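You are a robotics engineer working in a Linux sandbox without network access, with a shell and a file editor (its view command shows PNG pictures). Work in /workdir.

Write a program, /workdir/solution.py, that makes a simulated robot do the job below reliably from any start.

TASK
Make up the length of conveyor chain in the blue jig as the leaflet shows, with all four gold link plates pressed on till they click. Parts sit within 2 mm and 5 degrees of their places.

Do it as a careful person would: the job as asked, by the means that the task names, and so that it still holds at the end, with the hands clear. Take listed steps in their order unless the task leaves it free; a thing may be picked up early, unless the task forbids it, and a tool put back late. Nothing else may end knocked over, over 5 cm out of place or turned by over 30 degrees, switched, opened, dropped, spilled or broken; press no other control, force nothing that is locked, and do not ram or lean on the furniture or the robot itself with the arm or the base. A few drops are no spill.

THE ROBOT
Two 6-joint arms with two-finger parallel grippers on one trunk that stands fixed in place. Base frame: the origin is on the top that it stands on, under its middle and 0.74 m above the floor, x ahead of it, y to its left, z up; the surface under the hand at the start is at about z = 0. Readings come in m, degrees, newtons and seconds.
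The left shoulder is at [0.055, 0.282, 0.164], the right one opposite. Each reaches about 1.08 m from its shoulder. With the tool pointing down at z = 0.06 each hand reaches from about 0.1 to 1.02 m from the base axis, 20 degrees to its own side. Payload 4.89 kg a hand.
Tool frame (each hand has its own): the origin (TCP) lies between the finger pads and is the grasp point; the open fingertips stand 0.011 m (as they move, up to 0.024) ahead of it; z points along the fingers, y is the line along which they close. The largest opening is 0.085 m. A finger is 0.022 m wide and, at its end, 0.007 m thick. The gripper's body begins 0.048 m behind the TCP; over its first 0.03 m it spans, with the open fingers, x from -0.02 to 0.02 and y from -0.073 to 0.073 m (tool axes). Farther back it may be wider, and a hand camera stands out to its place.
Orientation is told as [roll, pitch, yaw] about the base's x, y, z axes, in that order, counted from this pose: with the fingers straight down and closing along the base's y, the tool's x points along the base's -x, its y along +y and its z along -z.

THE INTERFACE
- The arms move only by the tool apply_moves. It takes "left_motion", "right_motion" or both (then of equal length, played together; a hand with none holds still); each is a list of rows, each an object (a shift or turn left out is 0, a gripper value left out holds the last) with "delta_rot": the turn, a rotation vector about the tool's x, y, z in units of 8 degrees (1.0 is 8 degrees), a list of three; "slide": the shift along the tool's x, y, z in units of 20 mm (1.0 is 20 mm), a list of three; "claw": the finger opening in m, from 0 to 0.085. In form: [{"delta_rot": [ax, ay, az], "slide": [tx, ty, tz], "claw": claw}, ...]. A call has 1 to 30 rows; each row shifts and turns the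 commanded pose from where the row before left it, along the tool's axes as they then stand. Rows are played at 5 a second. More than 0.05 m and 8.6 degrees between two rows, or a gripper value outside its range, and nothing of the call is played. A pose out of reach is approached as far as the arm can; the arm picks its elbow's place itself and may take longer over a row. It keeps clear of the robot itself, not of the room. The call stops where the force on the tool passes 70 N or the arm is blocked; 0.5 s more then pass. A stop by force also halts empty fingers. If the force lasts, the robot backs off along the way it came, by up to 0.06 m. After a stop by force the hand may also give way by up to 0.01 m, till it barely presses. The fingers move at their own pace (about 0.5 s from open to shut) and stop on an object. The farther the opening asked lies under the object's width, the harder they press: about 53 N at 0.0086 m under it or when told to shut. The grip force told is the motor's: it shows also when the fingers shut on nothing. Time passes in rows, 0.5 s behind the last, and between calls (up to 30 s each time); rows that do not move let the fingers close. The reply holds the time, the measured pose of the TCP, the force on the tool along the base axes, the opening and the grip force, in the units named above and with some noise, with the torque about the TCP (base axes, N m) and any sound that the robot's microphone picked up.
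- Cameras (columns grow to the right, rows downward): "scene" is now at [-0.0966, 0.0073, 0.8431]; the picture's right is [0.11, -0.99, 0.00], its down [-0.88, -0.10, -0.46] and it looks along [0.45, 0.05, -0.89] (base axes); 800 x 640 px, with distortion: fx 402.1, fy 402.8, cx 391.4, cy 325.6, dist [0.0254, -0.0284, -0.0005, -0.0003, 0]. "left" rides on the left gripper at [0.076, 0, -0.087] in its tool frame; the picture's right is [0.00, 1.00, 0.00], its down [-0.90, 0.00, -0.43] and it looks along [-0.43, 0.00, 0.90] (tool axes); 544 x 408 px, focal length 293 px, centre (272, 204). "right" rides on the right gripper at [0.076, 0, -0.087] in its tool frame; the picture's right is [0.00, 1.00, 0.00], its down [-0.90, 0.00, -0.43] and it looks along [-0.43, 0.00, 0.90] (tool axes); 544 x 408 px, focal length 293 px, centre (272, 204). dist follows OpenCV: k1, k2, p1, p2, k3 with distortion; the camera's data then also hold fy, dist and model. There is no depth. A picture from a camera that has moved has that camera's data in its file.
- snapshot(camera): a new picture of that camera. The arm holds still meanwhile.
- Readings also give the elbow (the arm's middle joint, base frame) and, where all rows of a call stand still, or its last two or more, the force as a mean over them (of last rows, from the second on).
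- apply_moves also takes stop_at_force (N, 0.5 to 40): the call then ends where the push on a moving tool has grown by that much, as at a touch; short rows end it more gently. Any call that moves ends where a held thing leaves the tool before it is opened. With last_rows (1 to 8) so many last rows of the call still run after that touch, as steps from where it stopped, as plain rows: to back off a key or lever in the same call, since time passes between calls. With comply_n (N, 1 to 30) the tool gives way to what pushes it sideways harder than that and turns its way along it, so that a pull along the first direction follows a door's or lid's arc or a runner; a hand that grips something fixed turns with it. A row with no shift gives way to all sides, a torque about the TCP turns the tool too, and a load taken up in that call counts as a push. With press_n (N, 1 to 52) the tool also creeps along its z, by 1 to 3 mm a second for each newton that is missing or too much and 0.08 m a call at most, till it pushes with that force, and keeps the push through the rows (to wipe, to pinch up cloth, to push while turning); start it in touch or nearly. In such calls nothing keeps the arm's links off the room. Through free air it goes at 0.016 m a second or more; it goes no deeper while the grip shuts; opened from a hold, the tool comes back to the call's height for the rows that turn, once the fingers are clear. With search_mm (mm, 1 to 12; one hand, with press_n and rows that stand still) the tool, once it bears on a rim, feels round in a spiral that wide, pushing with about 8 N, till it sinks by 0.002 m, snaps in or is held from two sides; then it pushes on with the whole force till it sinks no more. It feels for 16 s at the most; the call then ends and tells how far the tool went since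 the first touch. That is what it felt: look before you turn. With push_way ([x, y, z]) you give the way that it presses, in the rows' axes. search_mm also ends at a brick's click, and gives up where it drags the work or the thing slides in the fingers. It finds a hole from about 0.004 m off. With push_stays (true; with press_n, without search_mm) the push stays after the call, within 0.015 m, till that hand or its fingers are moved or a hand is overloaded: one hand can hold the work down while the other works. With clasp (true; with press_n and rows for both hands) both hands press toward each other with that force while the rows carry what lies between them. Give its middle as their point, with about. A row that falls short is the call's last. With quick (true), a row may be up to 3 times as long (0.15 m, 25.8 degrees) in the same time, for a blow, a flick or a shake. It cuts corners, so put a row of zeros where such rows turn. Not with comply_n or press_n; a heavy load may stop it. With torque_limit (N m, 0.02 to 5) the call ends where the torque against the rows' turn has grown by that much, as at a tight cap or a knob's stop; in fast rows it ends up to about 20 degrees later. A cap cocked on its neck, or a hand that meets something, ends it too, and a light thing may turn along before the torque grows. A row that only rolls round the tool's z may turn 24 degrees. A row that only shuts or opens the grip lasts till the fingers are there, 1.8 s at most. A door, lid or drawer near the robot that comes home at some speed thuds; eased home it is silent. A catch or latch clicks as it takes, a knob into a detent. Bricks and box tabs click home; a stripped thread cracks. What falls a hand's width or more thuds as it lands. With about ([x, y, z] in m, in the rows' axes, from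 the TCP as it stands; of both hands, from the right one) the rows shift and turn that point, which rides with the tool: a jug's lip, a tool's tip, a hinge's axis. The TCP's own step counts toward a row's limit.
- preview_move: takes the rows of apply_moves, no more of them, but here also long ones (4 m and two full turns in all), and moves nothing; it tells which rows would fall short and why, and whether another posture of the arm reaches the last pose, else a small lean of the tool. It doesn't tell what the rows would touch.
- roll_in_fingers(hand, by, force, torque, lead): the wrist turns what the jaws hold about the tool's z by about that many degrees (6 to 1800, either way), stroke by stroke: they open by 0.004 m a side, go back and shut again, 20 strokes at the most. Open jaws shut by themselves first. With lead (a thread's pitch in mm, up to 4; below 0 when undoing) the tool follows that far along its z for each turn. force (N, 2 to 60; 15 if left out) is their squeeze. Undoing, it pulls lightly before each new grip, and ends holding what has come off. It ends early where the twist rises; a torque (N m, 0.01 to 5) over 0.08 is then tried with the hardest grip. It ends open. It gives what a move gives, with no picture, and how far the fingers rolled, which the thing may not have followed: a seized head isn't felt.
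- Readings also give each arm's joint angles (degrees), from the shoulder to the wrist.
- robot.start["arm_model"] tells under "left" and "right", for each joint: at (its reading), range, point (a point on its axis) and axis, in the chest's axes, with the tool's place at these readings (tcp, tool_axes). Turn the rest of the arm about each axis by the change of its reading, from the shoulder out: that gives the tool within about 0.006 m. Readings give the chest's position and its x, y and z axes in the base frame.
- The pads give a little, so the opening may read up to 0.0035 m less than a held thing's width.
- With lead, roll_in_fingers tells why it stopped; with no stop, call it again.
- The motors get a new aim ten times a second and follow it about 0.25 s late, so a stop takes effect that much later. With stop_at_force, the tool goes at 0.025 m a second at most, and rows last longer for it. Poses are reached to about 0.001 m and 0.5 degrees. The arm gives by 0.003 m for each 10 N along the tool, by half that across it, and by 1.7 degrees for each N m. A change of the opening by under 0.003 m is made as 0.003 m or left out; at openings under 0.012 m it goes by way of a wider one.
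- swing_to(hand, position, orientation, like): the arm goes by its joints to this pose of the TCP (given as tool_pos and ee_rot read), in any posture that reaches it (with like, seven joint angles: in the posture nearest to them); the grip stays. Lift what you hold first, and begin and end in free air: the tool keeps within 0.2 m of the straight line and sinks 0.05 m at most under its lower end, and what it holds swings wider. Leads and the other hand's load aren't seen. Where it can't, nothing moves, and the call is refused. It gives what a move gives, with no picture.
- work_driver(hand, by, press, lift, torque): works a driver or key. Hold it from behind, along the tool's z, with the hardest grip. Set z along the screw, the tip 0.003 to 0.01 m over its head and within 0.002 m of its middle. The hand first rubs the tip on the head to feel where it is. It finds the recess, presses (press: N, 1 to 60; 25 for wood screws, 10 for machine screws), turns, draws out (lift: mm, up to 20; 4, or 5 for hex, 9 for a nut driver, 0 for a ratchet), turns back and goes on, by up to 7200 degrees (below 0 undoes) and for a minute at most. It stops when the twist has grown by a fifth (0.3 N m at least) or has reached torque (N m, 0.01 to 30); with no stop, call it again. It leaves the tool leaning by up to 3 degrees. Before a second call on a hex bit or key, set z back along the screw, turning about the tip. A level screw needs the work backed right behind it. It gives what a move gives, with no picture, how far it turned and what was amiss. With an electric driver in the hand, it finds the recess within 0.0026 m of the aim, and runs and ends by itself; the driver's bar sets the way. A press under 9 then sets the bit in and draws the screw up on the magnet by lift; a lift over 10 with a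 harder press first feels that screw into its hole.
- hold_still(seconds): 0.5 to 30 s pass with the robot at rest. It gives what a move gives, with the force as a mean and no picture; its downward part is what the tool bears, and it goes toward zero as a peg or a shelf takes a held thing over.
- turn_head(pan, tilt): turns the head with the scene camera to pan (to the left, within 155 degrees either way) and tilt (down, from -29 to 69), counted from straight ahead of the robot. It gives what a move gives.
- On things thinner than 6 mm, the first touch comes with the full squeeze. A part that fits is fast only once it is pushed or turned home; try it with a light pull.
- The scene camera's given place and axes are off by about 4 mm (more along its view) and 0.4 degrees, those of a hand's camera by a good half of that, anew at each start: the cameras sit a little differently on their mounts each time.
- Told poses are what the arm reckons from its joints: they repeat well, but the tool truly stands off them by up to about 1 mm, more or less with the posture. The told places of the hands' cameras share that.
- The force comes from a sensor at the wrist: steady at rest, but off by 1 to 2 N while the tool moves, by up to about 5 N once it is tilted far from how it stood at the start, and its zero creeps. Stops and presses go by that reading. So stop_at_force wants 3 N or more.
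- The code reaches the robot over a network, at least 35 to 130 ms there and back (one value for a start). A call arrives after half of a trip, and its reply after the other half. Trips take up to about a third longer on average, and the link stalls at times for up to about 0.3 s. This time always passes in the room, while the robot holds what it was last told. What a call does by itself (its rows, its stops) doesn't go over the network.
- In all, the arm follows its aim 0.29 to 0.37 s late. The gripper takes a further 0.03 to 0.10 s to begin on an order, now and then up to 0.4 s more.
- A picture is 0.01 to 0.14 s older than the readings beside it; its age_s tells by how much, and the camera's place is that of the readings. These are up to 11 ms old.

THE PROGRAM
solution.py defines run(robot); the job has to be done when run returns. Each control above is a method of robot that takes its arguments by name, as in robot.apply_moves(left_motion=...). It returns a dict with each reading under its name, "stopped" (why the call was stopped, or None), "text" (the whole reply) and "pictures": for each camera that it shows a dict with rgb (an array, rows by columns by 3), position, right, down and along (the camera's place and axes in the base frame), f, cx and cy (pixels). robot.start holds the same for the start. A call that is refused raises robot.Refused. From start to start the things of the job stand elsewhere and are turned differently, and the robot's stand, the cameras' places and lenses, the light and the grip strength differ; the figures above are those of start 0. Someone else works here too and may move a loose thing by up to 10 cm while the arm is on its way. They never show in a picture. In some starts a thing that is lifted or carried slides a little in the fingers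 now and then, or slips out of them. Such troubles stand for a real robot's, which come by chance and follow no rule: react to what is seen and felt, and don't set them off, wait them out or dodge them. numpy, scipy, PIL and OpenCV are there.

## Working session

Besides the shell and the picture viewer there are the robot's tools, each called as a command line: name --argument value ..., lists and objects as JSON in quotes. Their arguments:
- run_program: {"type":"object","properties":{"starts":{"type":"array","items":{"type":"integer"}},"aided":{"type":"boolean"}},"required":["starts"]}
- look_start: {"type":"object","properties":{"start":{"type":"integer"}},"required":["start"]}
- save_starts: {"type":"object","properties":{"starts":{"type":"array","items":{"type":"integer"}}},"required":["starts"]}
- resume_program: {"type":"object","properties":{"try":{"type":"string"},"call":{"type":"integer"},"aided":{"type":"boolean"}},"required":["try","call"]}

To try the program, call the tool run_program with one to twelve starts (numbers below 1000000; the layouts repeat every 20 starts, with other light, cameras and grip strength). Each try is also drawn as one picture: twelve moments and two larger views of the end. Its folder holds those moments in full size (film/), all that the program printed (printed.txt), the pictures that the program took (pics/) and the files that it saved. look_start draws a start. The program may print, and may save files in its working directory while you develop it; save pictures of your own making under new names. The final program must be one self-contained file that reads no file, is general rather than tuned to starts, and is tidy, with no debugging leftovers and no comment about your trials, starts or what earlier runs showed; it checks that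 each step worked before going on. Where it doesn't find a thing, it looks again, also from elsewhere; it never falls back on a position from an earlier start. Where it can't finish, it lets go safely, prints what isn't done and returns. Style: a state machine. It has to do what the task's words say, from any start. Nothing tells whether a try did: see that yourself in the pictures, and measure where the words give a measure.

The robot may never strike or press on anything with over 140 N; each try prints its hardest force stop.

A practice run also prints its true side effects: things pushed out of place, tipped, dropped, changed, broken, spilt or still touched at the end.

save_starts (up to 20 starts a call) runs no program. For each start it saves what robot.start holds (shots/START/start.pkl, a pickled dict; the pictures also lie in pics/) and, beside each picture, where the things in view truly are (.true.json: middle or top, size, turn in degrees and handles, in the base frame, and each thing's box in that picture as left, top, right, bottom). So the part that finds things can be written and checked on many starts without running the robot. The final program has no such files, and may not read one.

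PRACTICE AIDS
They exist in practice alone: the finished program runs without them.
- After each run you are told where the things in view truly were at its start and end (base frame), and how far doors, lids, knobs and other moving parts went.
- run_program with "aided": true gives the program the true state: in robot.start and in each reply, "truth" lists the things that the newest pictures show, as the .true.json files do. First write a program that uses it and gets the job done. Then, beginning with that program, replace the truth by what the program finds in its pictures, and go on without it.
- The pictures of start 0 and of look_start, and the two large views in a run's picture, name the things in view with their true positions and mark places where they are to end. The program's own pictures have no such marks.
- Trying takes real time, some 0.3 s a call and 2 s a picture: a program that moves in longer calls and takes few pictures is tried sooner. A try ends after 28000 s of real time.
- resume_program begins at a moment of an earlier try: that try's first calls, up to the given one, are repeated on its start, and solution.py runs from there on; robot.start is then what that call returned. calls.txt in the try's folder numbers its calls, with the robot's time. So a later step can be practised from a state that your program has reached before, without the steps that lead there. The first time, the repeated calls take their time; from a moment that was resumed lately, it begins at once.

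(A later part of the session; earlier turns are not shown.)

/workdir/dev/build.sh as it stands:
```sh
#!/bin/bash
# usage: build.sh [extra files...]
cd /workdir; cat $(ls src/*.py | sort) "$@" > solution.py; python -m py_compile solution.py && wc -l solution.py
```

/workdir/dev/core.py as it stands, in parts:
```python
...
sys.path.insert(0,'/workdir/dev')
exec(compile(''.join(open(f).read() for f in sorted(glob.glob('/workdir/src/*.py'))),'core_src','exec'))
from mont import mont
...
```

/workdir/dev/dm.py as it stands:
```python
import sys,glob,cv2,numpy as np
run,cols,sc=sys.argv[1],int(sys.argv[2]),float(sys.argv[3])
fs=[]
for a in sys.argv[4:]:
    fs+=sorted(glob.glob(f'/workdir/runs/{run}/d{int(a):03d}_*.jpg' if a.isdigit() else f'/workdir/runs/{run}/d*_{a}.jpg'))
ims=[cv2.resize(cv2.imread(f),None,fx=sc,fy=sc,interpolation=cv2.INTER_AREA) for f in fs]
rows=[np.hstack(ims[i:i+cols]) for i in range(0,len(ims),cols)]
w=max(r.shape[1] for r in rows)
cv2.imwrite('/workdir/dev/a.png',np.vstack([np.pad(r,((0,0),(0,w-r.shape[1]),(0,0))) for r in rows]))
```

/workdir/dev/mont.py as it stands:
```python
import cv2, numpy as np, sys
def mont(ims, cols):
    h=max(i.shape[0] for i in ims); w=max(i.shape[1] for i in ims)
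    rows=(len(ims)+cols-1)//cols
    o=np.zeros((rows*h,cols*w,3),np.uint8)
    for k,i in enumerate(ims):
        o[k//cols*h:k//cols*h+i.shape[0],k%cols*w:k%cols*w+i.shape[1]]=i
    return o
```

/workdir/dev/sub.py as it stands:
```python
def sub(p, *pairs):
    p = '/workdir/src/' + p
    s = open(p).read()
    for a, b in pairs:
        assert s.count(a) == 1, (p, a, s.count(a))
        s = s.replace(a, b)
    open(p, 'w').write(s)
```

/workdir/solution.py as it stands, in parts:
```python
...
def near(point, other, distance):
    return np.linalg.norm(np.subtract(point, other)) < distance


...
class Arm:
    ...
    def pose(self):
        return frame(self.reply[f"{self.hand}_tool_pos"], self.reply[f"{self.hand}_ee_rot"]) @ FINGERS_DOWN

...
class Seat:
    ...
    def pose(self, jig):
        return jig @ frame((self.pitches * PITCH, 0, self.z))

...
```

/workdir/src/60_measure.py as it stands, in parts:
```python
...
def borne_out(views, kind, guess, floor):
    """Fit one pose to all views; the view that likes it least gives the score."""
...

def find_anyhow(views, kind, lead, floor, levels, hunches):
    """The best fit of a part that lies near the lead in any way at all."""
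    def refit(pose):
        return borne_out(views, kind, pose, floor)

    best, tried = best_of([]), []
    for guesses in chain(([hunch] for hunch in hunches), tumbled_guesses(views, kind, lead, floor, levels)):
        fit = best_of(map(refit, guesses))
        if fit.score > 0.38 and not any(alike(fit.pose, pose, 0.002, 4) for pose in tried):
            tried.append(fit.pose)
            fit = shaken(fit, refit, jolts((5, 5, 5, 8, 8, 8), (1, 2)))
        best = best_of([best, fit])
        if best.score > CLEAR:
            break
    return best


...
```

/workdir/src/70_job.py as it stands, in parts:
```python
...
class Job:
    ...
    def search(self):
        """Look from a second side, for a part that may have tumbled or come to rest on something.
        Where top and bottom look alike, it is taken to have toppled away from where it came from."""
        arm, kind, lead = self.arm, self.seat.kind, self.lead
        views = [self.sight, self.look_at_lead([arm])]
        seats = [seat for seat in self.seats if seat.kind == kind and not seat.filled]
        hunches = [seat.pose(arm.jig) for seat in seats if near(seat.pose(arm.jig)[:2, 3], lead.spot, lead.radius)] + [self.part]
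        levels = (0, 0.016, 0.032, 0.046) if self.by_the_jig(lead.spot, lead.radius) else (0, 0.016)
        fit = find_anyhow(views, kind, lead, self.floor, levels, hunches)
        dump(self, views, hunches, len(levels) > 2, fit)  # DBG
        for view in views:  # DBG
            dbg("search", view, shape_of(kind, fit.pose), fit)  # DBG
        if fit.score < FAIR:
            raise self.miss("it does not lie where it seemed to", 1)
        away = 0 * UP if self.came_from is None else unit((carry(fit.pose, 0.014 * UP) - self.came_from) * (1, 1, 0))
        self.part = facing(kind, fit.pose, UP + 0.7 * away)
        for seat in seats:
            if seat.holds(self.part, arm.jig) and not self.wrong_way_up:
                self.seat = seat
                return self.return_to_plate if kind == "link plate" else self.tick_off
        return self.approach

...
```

```bash
cd /workdir/dev; python - <<'E'
from sub import sub
sub('60_measure.py',
('''def find_anyhow(views, kind, lead, floor, levels, hunches):
    """The best fit of a part that lies near the lead in any way at all."""
    def refit(pose):
        return borne_out(views, kind, pose, floor)
''','''def find_anyhow(views, kind, lead, floor, levels, hunches, taken):
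    """The best fit of a part that lies near the lead in any way at all, but not in a seat that is `taken`."""
    def refit(pose):
        fit = borne_out(views, kind, pose, floor)
        return replace(fit, score=0.0) if any(near(fit.pose[:3, 3], seat[:3, 3], 0.003) for seat in taken) else fit
'''))
sub('70_job.py',
('''        fit = find_anyhow(views, kind, lead, self.floor, levels, hunches)
''','''        taken = [seat.pose(arm.jig) for seat in self.seats if seat.filled]
        fit = find_anyhow(views, kind, lead, self.floor, levels, hunches, taken)
'''))
E
cat > /workdir/dev/final.sh <<'E'
#!/bin/bash
cd /workdir; cat $(ls src/*.py | sort) | grep -v '# DBG$' | cat -s > /tmp/one.py
python - <<'P'
import re
text = "".join(open(f).read() for f in sorted(__import__("glob").glob("/workdir/src/*.py")))
text = "".join(l for l in text.splitlines(True) if not l.rstrip().endswith("# DBG"))
text = re.sub(r"\n+(# -{20,} )", r"\n\n\n\1", text)
open("/workdir/solution.py", "w").write(text)
P
python -m py_compile solution.py && wc -l solution.py
E
chmod +x /workdir/dev/final.sh; /workdir/dev/final.sh; cd /workdir; grep -n "dbg\|DBG\|dump(" solution.py; cat dev/t20.py | head -40
```

```text
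1811 solution.py
exec(open('/workdir/dev/t17.py').read().split("if __name__")[0])
import time
def views_of(d,asm):
    vs=[]
    for p,pose,tool in d['views']:
        v=View(p,[(asm,d['jig']),(finger_shape(.085),tool)]); v.pose,v.tool=pose,tool; vs.append(v)
    return vs
def run_case(f,plan=False):
    d=pickle.load(open(f,'rb')); seats=seats_in_order()
    asm=Group([(JIG,np.eye(4))]+[(SHAPES[s.kind],s.pose(np.eye(4))) for s,x in zip(seats,d['filled']) if x])
    t=time.time(); kind=d['kind']; lead=Lead(d['lead'][0],kind,0,d['lead'][1])
    fit=find_anyhow(views_of(d,asm),kind,lead,d['jig'][2,3],(0,.016,.032,.046)[:4 if d['by'] else 2],d['hunches'])
    mid=carry(fit.pose,np.mean([g(TUMBLED_SHAPES[kind].sharp[:,:3],0) for g in (np.min,np.max)],0))
    seated=[s.pose(d['jig'])[:2,3] for s,x in zip(seats,d['filled']) if x and s.kind==kind]
    tr=[x['centre'] for x in d['truth'] or [] if x['name']==kind and np.abs(np.subtract(x['centre'][:2],lead.spot)).max()<lead.radius and not any(near(x['centre'][:2],s,.003) for s in seated)]
    ok=any(near(mid,c,.004) for c in tr)
    return d,fit,bool(tr),ok,time.time()-t
if __name__=='__main__':
  for f in sys.argv[2:]:
    d=pickle.load(open(f,'rb'))
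    if d['kind'].startswith(sys.argv[1]) and d['truth']:
        d,fit,there,ok,t=run_case(f)
        print(f[5:].replace('start','').replace('.pkl',''),'there' if there else '-','OK' if ok else 'x',f"{fit.score:.2f} was {d['fit'][1]:.2f} {t:.0f}s",end=' | ',flush=True)
```

run_program --starts '[100,101,102,103,104,105]'

```text
start 100: the program ran to its end; ended at 829 s after 491 calls; force stops 0; side effects: none; picture: runs/037_start100/film.png
truly, at the start (base frame, m): roller link middle [0.195, 0.066, 0.014], turned 16.0 degrees; roller link middle [0.217, 0.149, 0.014], turned -173.0 degrees; roller link middle [0.615, 0.288, 0.014], turned 36.0 degrees; roller link middle [0.253, 0.268, 0.014], turned -24.0 degrees; roller link middle [0.347, 0.426, 0.014], turned 41.0 degrees; carrier link middle [0.433, -0.18, 0.02], turned -48.0 degrees; pin link middle [0.118, -0.201, 0.02], turned 69.0 degrees; carrier link middle [0.259, -0.345, 0.02], turned 175.0 degrees; pin link middle [0.185, -0.052, 0.02], turned -65.0 degrees; link plate middle [0.491, 0.15, 0.016], turned -3.0 degrees; link plate middle [0.489, 0.092, 0.016], turned -3.0 degrees; link plate middle [0.486, 0.034, 0.016], turned -3.0 degrees; link plate middle [0.483, -0.024, 0.016], turned -3.0 degrees; leaflet middle [0.677, -0.07, 0.133], turned -92.0 degrees; plate rest middle [0.487, 0.063, 0.007], turned -93.0 degrees
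truly, at the end (base frame, m): roller link middle [0.31, 0.104, 0.03], turned 90.0 degrees; roller link middle [0.31, 0.167, 0.03], turned -90.0 degrees; roller link middle [0.31, -0.023, 0.03], turned 90.0 degrees; roller link middle [0.31, 0.04, 0.03], turned -90.0 degrees; roller link middle [0.31, -0.087, 0.03], turned 90.0 degrees; carrier link middle [0.333, 0.136, 0.032], turned -90.0 degrees; pin link middle [0.31, -0.055, 0.032], turned 90.0 degrees; carrier link middle [0.333, 0.009, 0.032], turned -90.0 degrees; pin link middle [0.31, 0.072, 0.032], turned -90.0 degrees; link plate middle [0.31, 0.136, 0.047], turned 90.0 degrees; link plate middle [0.31, -0.055, 0.047], turned 90.0 degrees; link plate middle [0.31, 0.072, 0.047], turned 90.0 degrees; link plate middle [0.311, 0.009, 0.047], turned 90.0 degrees
roller link 1: stopped in row 5 (left hand): the held thing left the tool; the commanded pose is now the measured one
roller link 2: it is no longer where it was
link plate 2: stopped in row 6 (right hand): the held thing left the tool; the commanded pose is now the measured one
The chain is made up, with all four plates clicked on.

start 101: the program ran to its end; ended at 689 s after 431 calls; force stops 0; side effects: none; picture: runs/037_start101/film.png
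truly, at the start (base frame, m): roller link middle [0.37, 0.408, 0.014], turned 118.0 degrees; roller link middle [0.167, 0.185, 0.014], turned 86.0 degrees; roller link middle [0.172, 0.081, 0.014], turned 139.0 degrees; roller link middle [0.057, 0.242, 0.014], turned -32.0 degrees; roller link middle [0.475, 0.146, 0.014], turned 179.0 degrees; carrier link middle [0.224, -0.318, 0.02], turned -155.0 degrees; pin link middle [0.189, -0.061, 0.02], turned 101.0 degrees; carrier link middle [0.36, -0.378, 0.02], turned -86.0 degrees; pin link middle [0.445, -0.237, 0.02], turned -102.0 degrees; link plate middle [0.456, 0.064, 0.016], turned 7.0 degrees; link plate middle [0.464, 0.007, 0.016], turned 7.0 degrees; link plate middle [0.471, -0.051, 0.016], turned 7.0 degrees; link plate middle [0.478, -0.108, 0.016], turned 7.0 degrees; leaflet middle [0.695, 0.122, 0.133], turned -85.0 degrees; plate rest middle [0.467, -0.022, 0.007], turned -83.0 degrees
truly, at the end (base frame, m): roller link middle [0.31, -0.087, 0.03], turned 89.0 degrees; roller link middle [0.31, 0.167, 0.03], turned 90.0 degrees; roller link middle [0.311, 0.103, 0.03], turned 90.0 degrees; roller link middle [0.31, -0.023, 0.03], turned -89.0 degrees; roller link middle [0.311, 0.04, 0.03], turned 90.0 degrees; carrier link middle [0.333, 0.136, 0.032], turned -90.0 degrees; pin link middle [0.311, 0.072, 0.032], turned 90.0 degrees; carrier link middle [0.333, 0.008, 0.032], turned -91.0 degrees; pin link middle [0.311, -0.055, 0.032], turned -90.0 degrees; link plate middle [0.311, 0.135, 0.047], turned 90.0 degrees; link plate middle [0.311, 0.071, 0.047], turned 90.0 degrees; link plate middle [0.31, 0.008, 0.047], turned 88.0 degrees; link plate middle [0.311, -0.055, 0.047], turned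 90.0 degrees
The chain is made up, with all four plates clicked on.

start 102: the program ran to its end; ended at 680 s after 421 calls; force stops 0; side effects: none; picture: runs/037_start102/film.png
truly, at the start (base frame, m): roller link middle [0.524, 0.293, 0.014], turned -9.0 degrees; roller link middle [0.144, -0.082, 0.014], turned 171.0 degrees; roller link middle [0.238, 0.055, 0.014], turned 126.0 degrees; roller link middle [0.314, 0.3, 0.014], turned 158.0 degrees; roller link middle [0.488, 0.169, 0.014], turned 61.0 degrees; carrier link middle [0.375, -0.268, 0.02], turned 94.0 degrees; pin link middle [0.459, -0.299, 0.02], turned 86.0 degrees; carrier link middle [0.322, -0.401, 0.02], turned 60.0 degrees; pin link middle [0.244, -0.132, 0.02], turned 77.0 degrees; link plate middle [0.443, 0.04, 0.016], turned 2.0 degrees; link plate middle [0.445, -0.018, 0.016], turned 2.0 degrees; link plate middle [0.447, -0.076, 0.016], turned 2.0 degrees; link plate middle [0.449, -0.134, 0.016], turned 2.0 degrees; leaflet middle [0.647, -0.054, 0.133], turned -92.0 degrees; plate rest middle [0.446, -0.047, 0.007], turned -88.0 degrees
truly, at the end (base frame, m): roller link middle [0.31, -0.187, 0.03], turned -91.0 degrees; roller link middle [0.31, 0.004, 0.03], turned -90.0 degrees; roller link middle [0.31, 0.067, 0.03], turned 90.0 degrees; roller link middle [0.31, -0.123, 0.03], turned 90.0 degrees; roller link middle [0.31, -0.06, 0.03], turned 89.0 degrees; carrier link middle [0.333, 0.035, 0.032], turned -90.0 degrees; pin link middle [0.31, -0.155, 0.032], turned 90.0 degrees; carrier link middle [0.333, -0.091, 0.032], turned -90.0 degrees; pin link middle [0.311, -0.028, 0.032], turned 90.0 degrees; link plate middle [0.31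, 0.036, 0.047], turned 90.0 degrees; link plate middle [0.311, -0.028, 0.047], turned 90.0 degrees; link plate middle [0.31, -0.091, 0.047], turned 90.0 degrees; link plate middle [0.31, -0.155, 0.047], turned 90.0 degrees
The chain is made up, with all four plates clicked on.

start 103: the program ran to its end; ended at 860 s after 456 calls; force stops 0; side effects: none; picture: runs/037_start103/film.png
truly, at the start (base frame, m): roller link middle [0.265, 0.327, 0.014], turned 100.0 degrees; roller link middle [0.357, 0.274, 0.014], turned 31.0 degrees; roller link middle [0.308, 0.198, 0.014], turned -177.0 degrees; roller link middle [0.217, 0.003, 0.014], turned -162.0 degrees; roller link middle [0.451, 0.219, 0.014], turned 51.0 degrees; carrier link middle [0.508, -0.455, 0.02], turned 42.0 degrees; pin link middle [0.172, -0.284, 0.02], turned -62.0 degrees; carrier link middle [0.299, -0.318, 0.02], turned -137.0 degrees; pin link middle [0.419, -0.369, 0.02], turned 176.0 degrees; link plate middle [0.451, 0.127, 0.016], turned 8.0 degrees; link plate middle [0.459, 0.07, 0.016], turned 8.0 degrees; link plate middle [0.467, 0.012, 0.016], turned 8.0 degrees; link plate middle [0.474, -0.045, 0.016], turned 8.0 degrees; leaflet middle [0.662, -0.024, 0.133], turned -99.0 degrees; plate rest middle [0.463, 0.041, 0.007], turned -82.0 degrees
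truly, at the end (base frame, m): roller link middle [0.31, -0.187, 0.03], turned 92.0 degrees; roller link middle [0.31, -0.124, 0.03], turned -91.0 degrees; roller link middle [0.31, 0.004, 0.03], turned 91.0 degrees; roller link middle [0.31, 0.067, 0.03], turned -90.0 degrees; roller link middle [0.31, -0.06, 0.03], turned -91.0 degrees; carrier link middle [0.333, -0.092, 0.032], turned -90.0 degrees; pin link middle [0.311, -0.028, 0.032], turned -90.0 degrees; carrier link middle [0.333, 0.035, 0.032], turned -90.0 degrees; pin link middle [0.309, -0.156, 0.032], turned -90.0 degrees; link plate middle [0.309, -0.156, 0.047], turned 90.0 degrees; link plate middle [0.31, 0.036, 0.047], turned 90.0 degrees; link plate middle [0.311, -0.028, 0.047], turned 90.0 degrees; link plate middle [0.31, -0.092, 0.047], turned 90.0 degrees
carrier link 1: it does not lie where it seemed to
roller link 5: it does not sit right
The chain is made up, with all four plates clicked on.

start 104: the program ran to its end; ended at 831 s after 500 calls; force stops 0; side effects: none; picture: runs/037_start104/film.png
truly, at the start (base frame, m): roller link middle [0.265, 0.568, 0.014], turned -62.0 degrees; roller link middle [0.336, 0.469, 0.014], turned 83.0 degrees; roller link middle [0.333, 0.395, 0.014], turned -25.0 degrees; roller link middle [0.096, 0.191, 0.014], turned 26.0 degrees; carrier link middle [0.342, -0.247, 0.02], turned 106.0 degrees; pin link middle [0.081, -0.137, 0.02], turned -27.0 degrees; carrier link middle [0.242, -0.139, 0.02], turned 113.0 degrees; pin link middle [0.093, -0.042, 0.02], turned 75.0 degrees; link plate middle [0.438, 0.257, 0.016], turned -5.0 degrees; link plate middle [0.433, 0.2, 0.016], turned -5.0 degrees; link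 plate middle [0.427, 0.142, 0.016], turned -5.0 degrees; link plate middle [0.422, 0.084, 0.016], turned -5.0 degrees; leaflet middle [0.594, 0.241, 0.133], turned -91.0 degrees
truly, at the end (base frame, m): roller link middle [0.26, 0.013, 0.03], turned 90.0 degrees; roller link middle [0.261, 0.076, 0.03], turned -90.0 degrees; roller link middle [0.261, 0.139, 0.03], turned -90.0 degrees; roller link middle [0.26, 0.267, 0.03], turned 90.0 degrees; roller link middle [0.261, 0.203, 0.03], turned 91.0 degrees; carrier link middle [0.283, 0.108, 0.032], turned -90.0 degrees; pin link middle [0.261, 0.171, 0.032], turned -90.0 degrees; carrier link middle [0.283, 0.235, 0.032], turned -90.0 degrees; pin link middle [0.26, 0.044, 0.032], turned 90.0 degrees; link plate middle [0.26, 0.044, 0.047], turned -90.0 degrees; link plate middle [0.26, 0.235, 0.047], turned -90.0 degrees; link plate middle [0.261, 0.171, 0.047], turned -90.0 degrees; link plate middle [0.261, 0.108, 0.047], turned -90.0 degrees
roller link 3: stopped in row 3 (right hand): the held thing left the tool; the commanded pose is now the measured one
roller link 5: the fingers did not get hold of it
roller link 5: it does not lie where it seemed to
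The chain is made up, with all four plates clicked on.

start 105: the program ran to its end; ended at 756 s after 444 calls; force stops 0; side effects: none; picture: runs/037_start105/film.png
truly, at the start (base frame, m): roller link middle [0.24, 0.053, 0.014], turned 128.0 degrees; roller link middle [0.21, 0.187, 0.014], turned -152.0 degrees; roller link middle [0.473, 0.255, 0.014], turned -148.0 degrees; roller link middle [0.148, 0.253, 0.014], turned 13.0 degrees; roller link middle [0.388, 0.488, 0.014], turned -87.0 degrees; carrier link middle [0.364, -0.254, 0.02], turned -168.0 degrees; pin link middle [0.202, -0.307, 0.02], turned 122.0 degrees; carrier link middle [0.297, -0.466, 0.02], turned 133.0 degrees; pin link middle [0.207, -0.081, 0.02], turned -28.0 degrees; link plate middle [0.479, 0.162, 0.016], turned -11.0 degrees; link plate middle [0.468, 0.105, 0.016], turned -11.0 degrees; link plate middle [0.458, 0.048, 0.016], turned -11.0 degrees; link plate middle [0.447, -0.009, 0.016], turned -11.0 degrees; leaflet middle [0.667, 0.052, 0.133], turned -88.0 degrees; plate rest middle [0.463, 0.077, 0.007], turned -101.0 degrees
truly, at the end (base frame, m): roller link middle [0.31, 0.103, 0.03], turned 91.0 degrees; roller link middle [0.31, 0.167, 0.03], turned -90.0 degrees; roller link middle [0.311, -0.024, 0.03], turned -90.0 degrees; roller link middle [0.31, 0.039, 0.03], turned 90.0 degrees; roller link middle [0.31, -0.087, 0.03], turned 89.0 degrees; carrier link middle [0.333, 0.135, 0.032], turned -90.0 degrees; pin link middle [0.311, -0.056, 0.032], turned 90.0 degrees; carrier link middle [0.333, 0.008, 0.032], turned -90.0 degrees; pin link middle [0.311, 0.071, 0.032], turned -90.0 degrees; link plate middle [0.311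, -0.056, 0.047], turned -90.0 degrees; link plate middle [0.31, 0.135, 0.047], turned -90.0 degrees; link plate middle [0.311, 0.071, 0.047], turned -90.0 degrees; link plate middle [0.31, 0.008, 0.047], turned -90.0 degrees
pin link 2: it is no longer where it was
The chain is made up, with all four plates clicked on.
```

View /workdir/runs/037_start103/film.png

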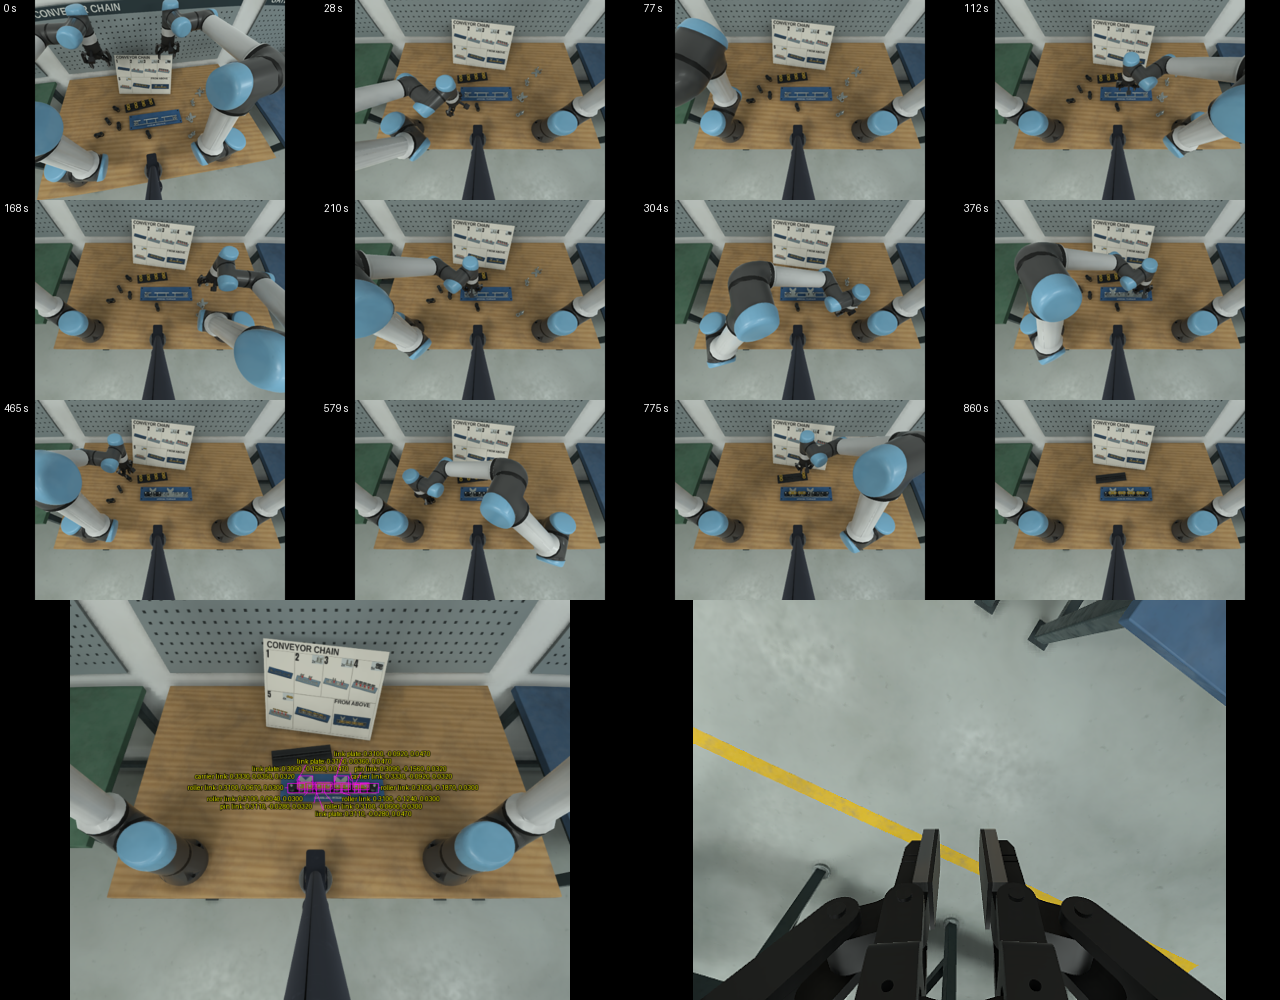

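```bash
cd /workdir; ls runs/037_start104; ls runs/037_start104/pics | wc -l; head -5 runs/037_start104/calls.txt | cut -c1-300; cat dev/st.py
```

```text
calls.txt
film
film.png
pics
printed.txt
solution.py
142
1 1.4 s apply_moves
2 2.4 s apply_moves
3 3.7 s turn_head
4 3.9 s preview_move
5 10.8 s apply_moves
import sys,re,glob,numpy as np
for run in sys.argv[1:]:
  for d in sorted(glob.glob(f'/workdir/runs/{run}*')):
    L=open(d+'/log.txt').read()
    num=lambda s:[float(x) for x in re.findall(r'-?\d+\.?\d*',s)]
    sc={t:[float(x) for x in re.findall(rf' {t} score (\S+)',L)] for t in('locate','approach','held','seat','placed')}
    pl=np.abs([num(x) for x in re.findall(r' placed .*(\[.*\])\n',L)] or [[0]*6]).max(0)
    so=np.abs([num(x) for x in re.findall(r'seat off (.*)',L)] or [[0]*6]).max(0)
    dn=np.abs([num(x) for x in re.findall(r'down (\[.*?\])',L)] or [[0]*3]).max(0)
    print(d.split('/')[-1],' '.join(f'{t[:3]} {min(v or [0]):.2f}' for t,v in sc.items()),'placed',pl[[0,1,2,5]],'seat',so[:3],'down',dn,'search',L.count('  search'),'snap',L.count("['snap']")-L.count("pressed ['snap']"),'press',[round(num(x)[8]) for x in re.findall(r'pressed \[.*?\] (.*)',L)])
```

```bash
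cd /workdir; cp solution.py dev/final_v1.py; dev/build.sh dev/dbg.py
```

```text
1875 solution.py
```

run_program --starts '[103,104]'

```text
start 103: the program ran to its end; ended at 753 s after 439 calls; force stops 0; side effects: none; picture: runs/038_start103/film.png
truly, at the start (base frame, m): roller link middle [0.265, 0.327, 0.014], turned 100.0 degrees; roller link middle [0.357, 0.274, 0.014], turned 31.0 degrees; roller link middle [0.308, 0.198, 0.014], turned -177.0 degrees; roller link middle [0.217, 0.003, 0.014], turned -162.0 degrees; roller link middle [0.451, 0.219, 0.014], turned 51.0 degrees; carrier link middle [0.508, -0.455, 0.02], turned 42.0 degrees; pin link middle [0.172, -0.284, 0.02], turned -62.0 degrees; carrier link middle [0.299, -0.318, 0.02], turned -137.0 degrees; pin link middle [0.419, -0.369, 0.02], turned 176.0 degrees; link plate middle [0.451, 0.127, 0.016], turned 8.0 degrees; link plate middle [0.459, 0.07, 0.016], turned 8.0 degrees; link plate middle [0.467, 0.012, 0.016], turned 8.0 degrees; link plate middle [0.474, -0.045, 0.016], turned 8.0 degrees; leaflet middle [0.662, -0.024, 0.133], turned -99.0 degrees; plate rest middle [0.463, 0.041, 0.007], turned -82.0 degrees
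truly, at the end (base frame, m): roller link middle [0.31, -0.187, 0.03], turned 89.0 degrees; roller link middle [0.31, -0.123, 0.03], turned -90.0 degrees; roller link middle [0.31, 0.004, 0.03], turned 91.0 degrees; roller link middle [0.311, 0.067, 0.03], turned -89.0 degrees; roller link middle [0.311, -0.059, 0.03], turned -90.0 degrees; carrier link middle [0.333, -0.092, 0.032], turned -90.0 degrees; pin link middle [0.311, -0.028, 0.032], turned -90.0 degrees; carrier link middle [0.333, 0.035, 0.032], turned -90.0 degrees; pin link middle [0.311, -0.155, 0.032], turned -90.0 degrees; link plate middle [0.311, -0.155, 0.047], turned 90.0 degrees; link plate middle [0.31, 0.036, 0.047], turned 90.0 degrees; link plate middle [0.311, -0.028, 0.047], turned 90.0 degrees; link plate middle [0.311, -0.092, 0.047], turned 90.0 degrees
The chain is made up, with all four plates clicked on.

start 104: the program ran to its end; ended at 740 s after 462 calls; force stops 0; side effects: none; picture: runs/038_start104/film.png
truly, at the start (base frame, m): roller link middle [0.265, 0.568, 0.014], turned -62.0 degrees; roller link middle [0.336, 0.469, 0.014], turned 83.0 degrees; roller link middle [0.333, 0.395, 0.014], turned -25.0 degrees; roller link middle [0.096, 0.191, 0.014], turned 26.0 degrees; carrier link middle [0.342, -0.247, 0.02], turned 106.0 degrees; pin link middle [0.081, -0.137, 0.02], turned -27.0 degrees; carrier link middle [0.242, -0.139, 0.02], turned 113.0 degrees; pin link middle [0.093, -0.042, 0.02], turned 75.0 degrees; link plate middle [0.438, 0.257, 0.016], turned -5.0 degrees; link plate middle [0.433, 0.2, 0.016], turned -5.0 degrees; link plate middle [0.427, 0.142, 0.016], turned -5.0 degrees; link plate middle [0.422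, 0.084, 0.016], turned -5.0 degrees; leaflet middle [0.594, 0.241, 0.133], turned -91.0 degrees
truly, at the end (base frame, m): roller link middle [0.26, 0.013, 0.03], turned 89.0 degrees; roller link middle [0.26, 0.076, 0.03], turned -90.0 degrees; roller link middle [0.26, 0.14, 0.03], turned -90.0 degrees; roller link middle [0.26, 0.267, 0.03], turned 90.0 degrees; roller link middle [0.26, 0.203, 0.03], turned 90.0 degrees; carrier link middle [0.283, 0.108, 0.032], turned -90.0 degrees; pin link middle [0.26, 0.171, 0.032], turned -90.0 degrees; carrier link middle [0.283, 0.235, 0.032], turned -90.0 degrees; pin link middle [0.261, 0.044, 0.032], turned 90.0 degrees; link plate middle [0.261, 0.044, 0.047], turned -90.0 degrees; link plate middle [0.261, 0.235, 0.047], turned -90.0 degrees; link plate middle [0.26, 0.171, 0.047], turned -90.0 degrees; link plate middle [0.261, 0.108, 0.047], turned -90.0 degrees
roller link 3: set down, to be taken anew
The chain is made up, with all four plates clicked on.
```

```bash
cd /workdir; python dev/st.py 038; grep -n -B12 -A12 "set down" runs/038_start104/log.txt | cut -c1-220; ls runs/037_start103/pics | grep png | tr '\n' ' '; echo; ls runs/037_start104/pics | grep png | tr '\n' ' '
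```

```text
038_start103 loc 0.81 app 0.75 hel 0.60 sea 0.57 pla 0.53 placed [0.69 0.73 0.5  0.65] seat [0.82 0.53 0.61] down [1.09 1.1  3.32] search 1 snap 4 press [27, 35, 21, 37]
038_start104 loc 0.78 app 0.84 hel 0.72 sea 0.70 pla 0.68 placed [0.37 0.56 0.39 0.29] seat [0.7  0.73 0.67] down [0.86 1.   4.02] search 1 snap 4 press [42, 24, 32, 23]
87-  #44 seat score 0.72 n 337 at [260.11 139.65  -0.03] yaw -90.0 tilt 0.2 
88-  seat off [-0.54  0.1  -0.12  0.06 -0.17  0.1 ]
89-  mouth [-0.13 -0.34 -0.13 -0.23 -0.01] down [ 0.22 -0.68  0.76] [ 0.2 -0.9  5.1]
90-  #45 seat score 0.74 n 660 at [260.36 139.45   0.59] yaw -89.9 tilt 0.1 
91-  seat off [-0.7  -0.04  0.36 -0.02 -0.04  0.18]
92-  #46 placed score 0.68 n 177 at [260.67 202.67  16.31] yaw -89.9 tilt 0.2 [ 0.25  0.44 -0.39 -0.28  0.05 -0.05]
93-[340.2] locate roller link 3
94-  #47 locate score 0.84 n 226 at [180.57 406.9    0.22] yaw 25.4 tilt 0.0 
95-  grip 0.4 right 0.025 9 (array([ 0.45, -0.1 ,  0.  ]), 0, 9)
96-  #48 approach score 0.89 n 194 at [180.65 406.69   0.24] yaw 25.4 tilt 0.0 [-0.02 -0.22  0.02  0.01  0.    0.02]
97-  gripped 0.0236 57.0 [-0.1   0.21 -0.71  0.19  0.1   0.01]
98-  landed [-0.06  0.   -0.47  0.03  0.1   0.2 ] [0.9 0.1 1.3]
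99:roller link 3: set down, to be taken anew
100-[412.1] locate roller link 3
101-  #49 locate score 0.88 n 206 at [450.02 -99.86   0.31] yaw 44.4 tilt 0.0 
102-  grip 0.2 right 0.023 0 None
103-  #50 approach score 0.86 n 191 at [449.76 -99.89   0.2 ] yaw 44.4 tilt 0.0 [-0.21  0.17 -0.11  0.01  0.    0.04]
104-  gripped 0.022 56.3 [-0.18  0.39  0.27  0.1  -0.2  -0.31]
105-  #51 held score 0.75 n 157 at [259.07 138.39  64.06] yaw 90.3 tilt 0.0 [-0.16 -0.06  0.14 -0.03 -0.07 -0.02]
106-  #52 seat score 0.72 n 443 at [260.4  139.73   0.94] yaw -90.1 tilt 0.3 
107-  seat off [-0.46 -0.38  0.67  0.32 -0.18 -0.07]
108-  mouth [-0.11  0.56  0.12  0.26 -0.17] down [ 0.08  0.65 -0.18] [-1.  -1.4  7.4]
109-  #53 seat score 0.74 n 766 at [260.18 139.92   0.47] yaw -90.2 tilt 0.4 
110-  seat off [-0.27 -0.19  0.18  0.46 -0.16 -0.09]
111-  #54 placed score 0.74 n 171 at [259.83 139.97  16.15] yaw -90.5 tilt 0.2 [-0.11 -0.45 -0.32  0.51 -0.05 -0.29]
000_left.png 000_right.png 000_scene.png 012_scene.png 017_left.png 021_left.png 025_left.png 029_left.png 033_left.png 043_right.png 047_right.png 051_right.png 055_right.png 059_right.png 063_right.png 067_right.png 073_scene.png 079_left.png 082_left.png 093_left.png 103_left.png 110_right.png 113_right.png 126_right.png 136_right.png 144_left.png 147_left.png 158_left.png 171_left.png 174_left.png 178_left.png 189_left.png 202_left.png 205_left.png 208_left.png 219_left.png 228_left.png 232_left.png 235_left.png 245_left.png 255_left.png 259_left.png 262_left.png 273_left.png 283_left.png 287_left.png 290_left.png 301_left.png 311_left.png 315_left.png 325_right.png 337_right.png 346_right.png 353_scene.png 356_right.png 359_right.png 363_right.png 366_right.png 376_right.png 400_right.png 403_right.png 414_right.png 439_right.png 442_right.png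 453_right.png 464_right.png 467_right.png 478_right.png 
000_left.png 000_right.png 000_scene.png 011_scene.png 016_left.png 020_left.png 024_left.png 028_left.png 032_left.png 042_right.png 046_right.png 050_right.png 054_right.png 058_right.png 062_right.png 066_right.png 078_right.png 088_right.png 092_right.png 095_right.png 108_right.png 118_right.png 121_right.png 126_right.png 137_right.png 150_right.png 153_right.png 156_right.png 167_right.png 177_right.png 180_right.png 184_right.png 195_right.png 204_right.png 208_right.png 211_right.png 222_right.png 231_right.png 235_right.png 254_right.png 277_scene.png 281_right.png 284_right.png 295_right.png 304_right.png 308_right.png 317_left.png 328_left.png 338_left.png 342_left.png 345_left.png 358_scene.png 361_left.png 365_left.png 372_scene.png 375_left.png 378_left.png 389_left.png 399_left.png 402_left.png 405_left.png 415_left.png 438_left.png 441_left.png 452_left.png 474_left.png 477_left.png 488_left.png 511_left.png 514_left.png 525_left.png 
```

```bash
cd /workdir; python - <<'E'
import cv2,numpy as np
fs=['037_start104/pics/338_left','037_start104/pics/342_left','037_start104/pics/345_left','037_start104/pics/361_left','037_start104/pics/365_left','037_start104/pics/375_left']
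ims=[cv2.imread(f'runs/{f}.png') for f in fs]
for im,f in zip(ims,fs): cv2.putText(im,f[-8:],(5,18),0,.6,(0,255,255),2)
cv2.imwrite('dev/a.png',np.vstack([np.hstack(ims[:3]),np.hstack(ims[3:])]))
E
sed -n 338,362p runs/037_start104/calls.txt | tr '\n' ';'; grep -n "placed\|held" runs/038_start103/log.txt | cut -c1-150
```

```text
338 605.7 s apply_moves;339 607.0 s apply_moves;340 608.3 s apply_moves;341 610.8 s apply_moves;342 612.2 s apply_moves;343 613.5 s apply_moves;344 615.2 s apply_moves;345 615.4 s preview_move;346 621.9 s apply_moves;347 623.0 s apply_moves;348 623.0 s snapshot;349 624.2 s apply_moves;350 625.3 s apply_moves;351 626.4 s apply_moves;352 627.5 s apply_moves;353 632.8 s apply_moves;354 634.0 s apply_moves;355 635.5 s apply_moves;356 637.0 s apply_moves;357 637.0 s snapshot;358 637.5 s preview_move;359 639.6 s apply_moves;360 639.6 s snapshot;361 640.3 s preview_move;362 642.8 s apply_moves;24:  #13 held score 0.83 n 175 at [308.62  35.64  63.02] yaw -90.2 tilt 0.1 [-0.04 -0.18 -0.19 -0.06 -0.01 -0.05]
28:  ! 175.4 [] stopped in row 2 (left hand): it sank and bears again, or is held from two sides; the commanded pose is now the measured one [309.2  3
32:  #16 placed score 0.89 n 204 at [309.02  35.75  12.54] yaw -90.2 tilt 0.3 [-0.69 -0.72  0.5  -0.18 -0.05 -0.1 ]
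38:  #19 held score 0.87 n 181 at [309.55 -91.76  63.15] yaw -90.4 tilt 0.6 [-0.05  0.38  0.44  0.47 -0.05 -0.15]
44:  #22 placed score 0.89 n 207 at [309.76 -91.81  11.66] yaw -90.1 tilt 0.3 [-0.14  0.12 -0.08 -0.37 -0.12 -0.05]
50:  #25 held score 0.91 n 109 at [308.98 -28.34  61.86] yaw 90.0 tilt 0.1 [-0.04 -0.23 -0.85 -0.15 -0.12 -0.25]
56:  #28 placed score 0.91 n 135 at [310.14 -28.43  11.94] yaw -90.2 tilt 0.0 [ 0.17  0.22 -0.07 -0.1   0.12 -0.35]
62:  #31 held score 0.77 n 108 at [ 308.72 -155.3    63.15] yaw 90.2 tilt 0.2 [ 0.05  0.66 -0.26  0.16  0.05  0.3 ]
68:  #34 placed score 0.86 n 132 at [ 309.42 -155.55   12.37] yaw -90.1 tilt 0.1 [ 0.32 -0.47  0.13  0.1   0.   -0.13]
74:  #37 held score 0.79 n 157 at [310.35  67.31  63.88] yaw 89.9 tilt 0.2 [-0.1   0.1   0.35  0.08  0.02  0.03]
80:  #40 placed score 0.75 n 171 at [310.09  66.6   15.68] yaw -89.3 tilt 0.6 [-0.03  0.15  0.05 -0.41 -0.14  0.65]
86:  #43 held score 0.74 n 158 at [309.32   3.23  63.56] yaw -90.2 tilt 0.3 [-0.03  0.07 -0.46  0.02 -0.13  0.02]
92:  #46 placed score 0.72 n 169 at [309.06   3.25  15.54] yaw -89.9 tilt 0.5 [-0.22 -0.73  0.08 -0.14  0.07  0.16]
98:  #49 held score 0.74 n 160 at [309.87 -60.56  64.43] yaw -89.9 tilt 0.3 [-0.03  0.03 -0.5  -0.01  0.25  0.04]
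104:  #52 placed score 0.74 n 169 at [310.62 -59.74  15.32] yaw -90.0 tilt 0.9 [-0.51  0.57 -0.07 -0.74 -0.07 -0.06]
110:  #55 held score 0.75 n 156 at [ 309.09 -123.19   63.75] yaw -90.1 tilt 0.2 [-0.18  0.03  0.32 -0.04 -0.15 -0.01]
116:  #58 placed score 0.70 n 172 at [ 309.95 -122.96   15.63] yaw -90.4 tilt 0.1 [-0.17 -0.05 -0.31  0.26  0.1  -0.35]
122:  #61 held score 0.60 n 158 at [ 309.27 -187.4    63.28] yaw 90.2 tilt 0.1 [ 0.11 -0.08 -0.24  0.11  0.13  0.01]
128:  #64 placed score 0.53 n 173 at [ 310.3  -187.04   15.42] yaw -90.7 tilt 0.1 [ 0.32  0.5  -0.07  0.25 -0.19 -0.62]
134:  #67 held score 0.77 n 98 at [309.67  34.75  63.28] yaw 90.1 tilt 0.3 [ 0.05 -0.03 -0.25  0.01  0.31 -0.02]
146:  #71 held score 0.80 n 98 at [309.25 -28.57  62.5 ] yaw 89.7 tilt 1.0 [ 0.17 -0.06 -0.13  0.03  0.73  0.04]
158:  #75 held score 0.81 n 99 at [309.62 -92.19  62.91] yaw 90.0 tilt 0.2 [ 0.16 -0.11 -0.42  0.01 -0.18  0.02]
170:  #79 held score 0.78 n 97 at [ 309.6  -156.22   61.46] yaw 89.9 tilt 0.2 [ 0.22 -0.09 -0.37 -0.01 -0.21 -0.  ]
```

View /workdir/dev/a.png

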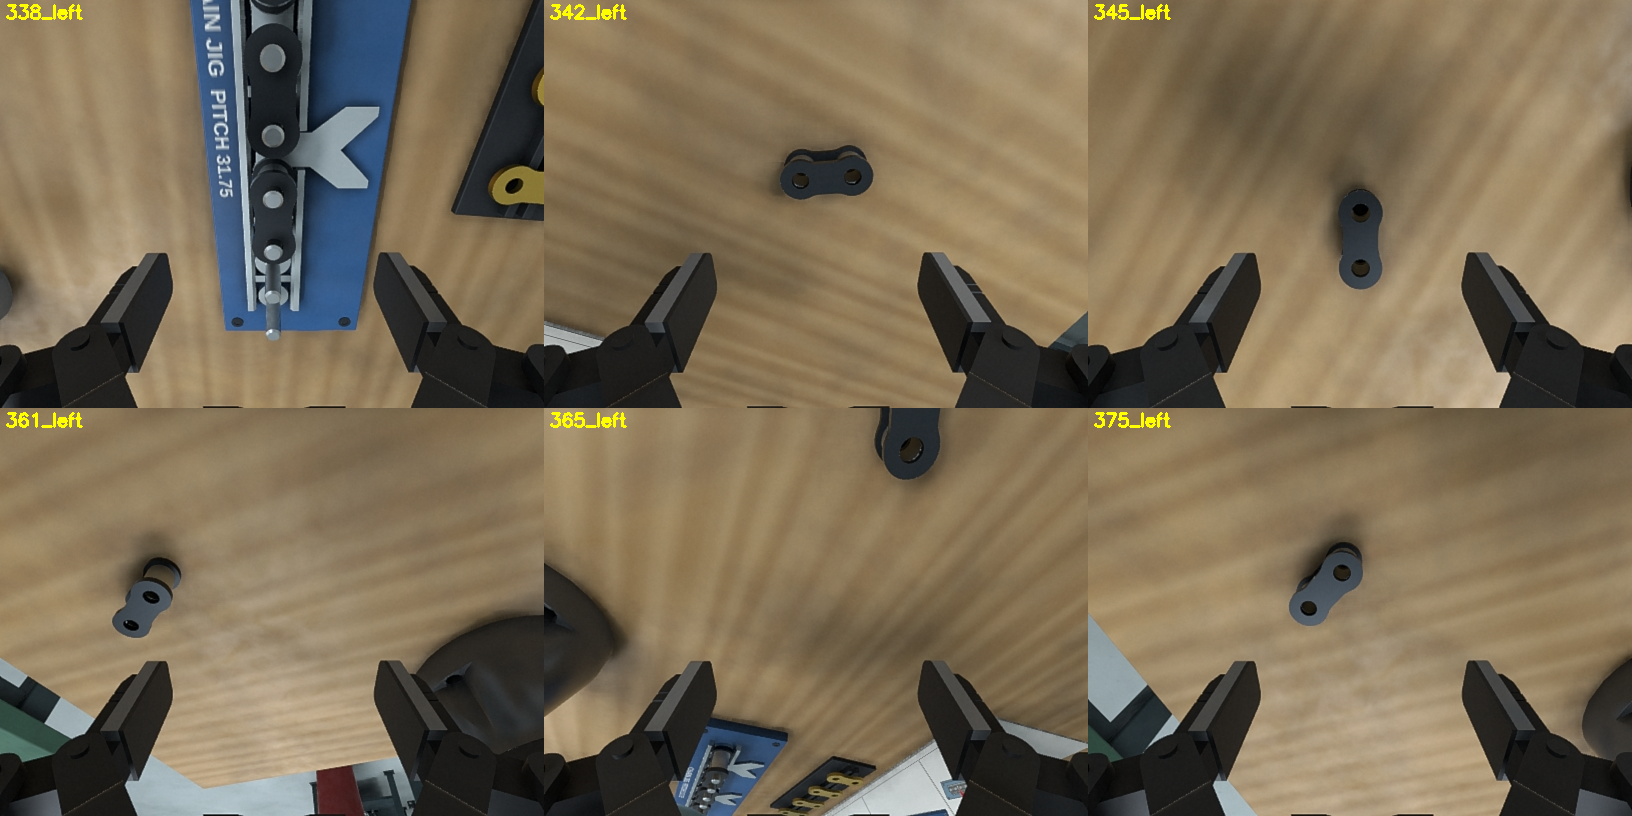

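```bash
cd /workdir; python dev/dm.py 038_start103 3 1 61 62 63 64 58 55; cat dev/core.py | head -30
```

```text
import glob,pickle,json,sys
sys.path.insert(0,'/workdir/dev')
exec(compile(''.join(open(f).read() for f in sorted(glob.glob('/workdir/src/*.py'))),'core_src','exec'))
from mont import mont
np.set_printoptions(precision=2,suppress=True,linewidth=170)
def pic(path):
    if path.endswith('pkl'): return list(pickle.load(open(path,'rb'))['pictures'].values())[0]
    d=json.load(open(path[:-4]+'.json')); d['rgb']=cv2.imread(path)[...,::-1].copy(); return d
NOM=np.eye(4); NOM[:3,:3]=np.array([[0,1,0],[-.9027,0,-.4303],[-.4303,0,.9027]]).T; NOM[:3,3]=[.076,0,-.087]
def hview(path,err=np.eye(4),opening=0.085):
    v=View(pic(path)); v.tool=v.pose@inverse(NOM); v.pose=v.pose@err; v.screens=[(finger_shape(opening),v.tool)]; return v
def draw(v,items,sc=2,crop=None,gain=None):
    im=v.image[...,::-1]; im=np.clip(im*(gain or 130/np.percentile(im,70)),0,255).astype(np.uint8)
    im=cv2.resize(im,None,fx=sc,fy=sc,interpolation=cv2.INTER_CUBIC); allp=[]
    for sh,pose in items:
        P,T=v.outline(sh,pose)
        if len(P)==0: continue
        px,n,o,s=v.edges_near(pose,P,T,1.5); allp.append(px)
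        for u,a,b in zip(px,o,s): cv2.circle(im,tuple(np.round((u+.5)*sc-.5).astype(int)),1,(0,255,0) if abs(a)<.75 and b>1.2*v.faint else (0,0,255),-1)
    if crop and allp:
        c=np.vstack(allp); c=(c.min(0)+c.max(0))/2; c=np.clip(c,crop/2,v.size-crop/2); x,y=((c-crop/2)*sc).astype(int); im=im[y:y+crop*sc,x:x+crop*sc]
    return np.ascontiguousarray(im[::-1,::-1] if v.size[0]<600 else im)
```

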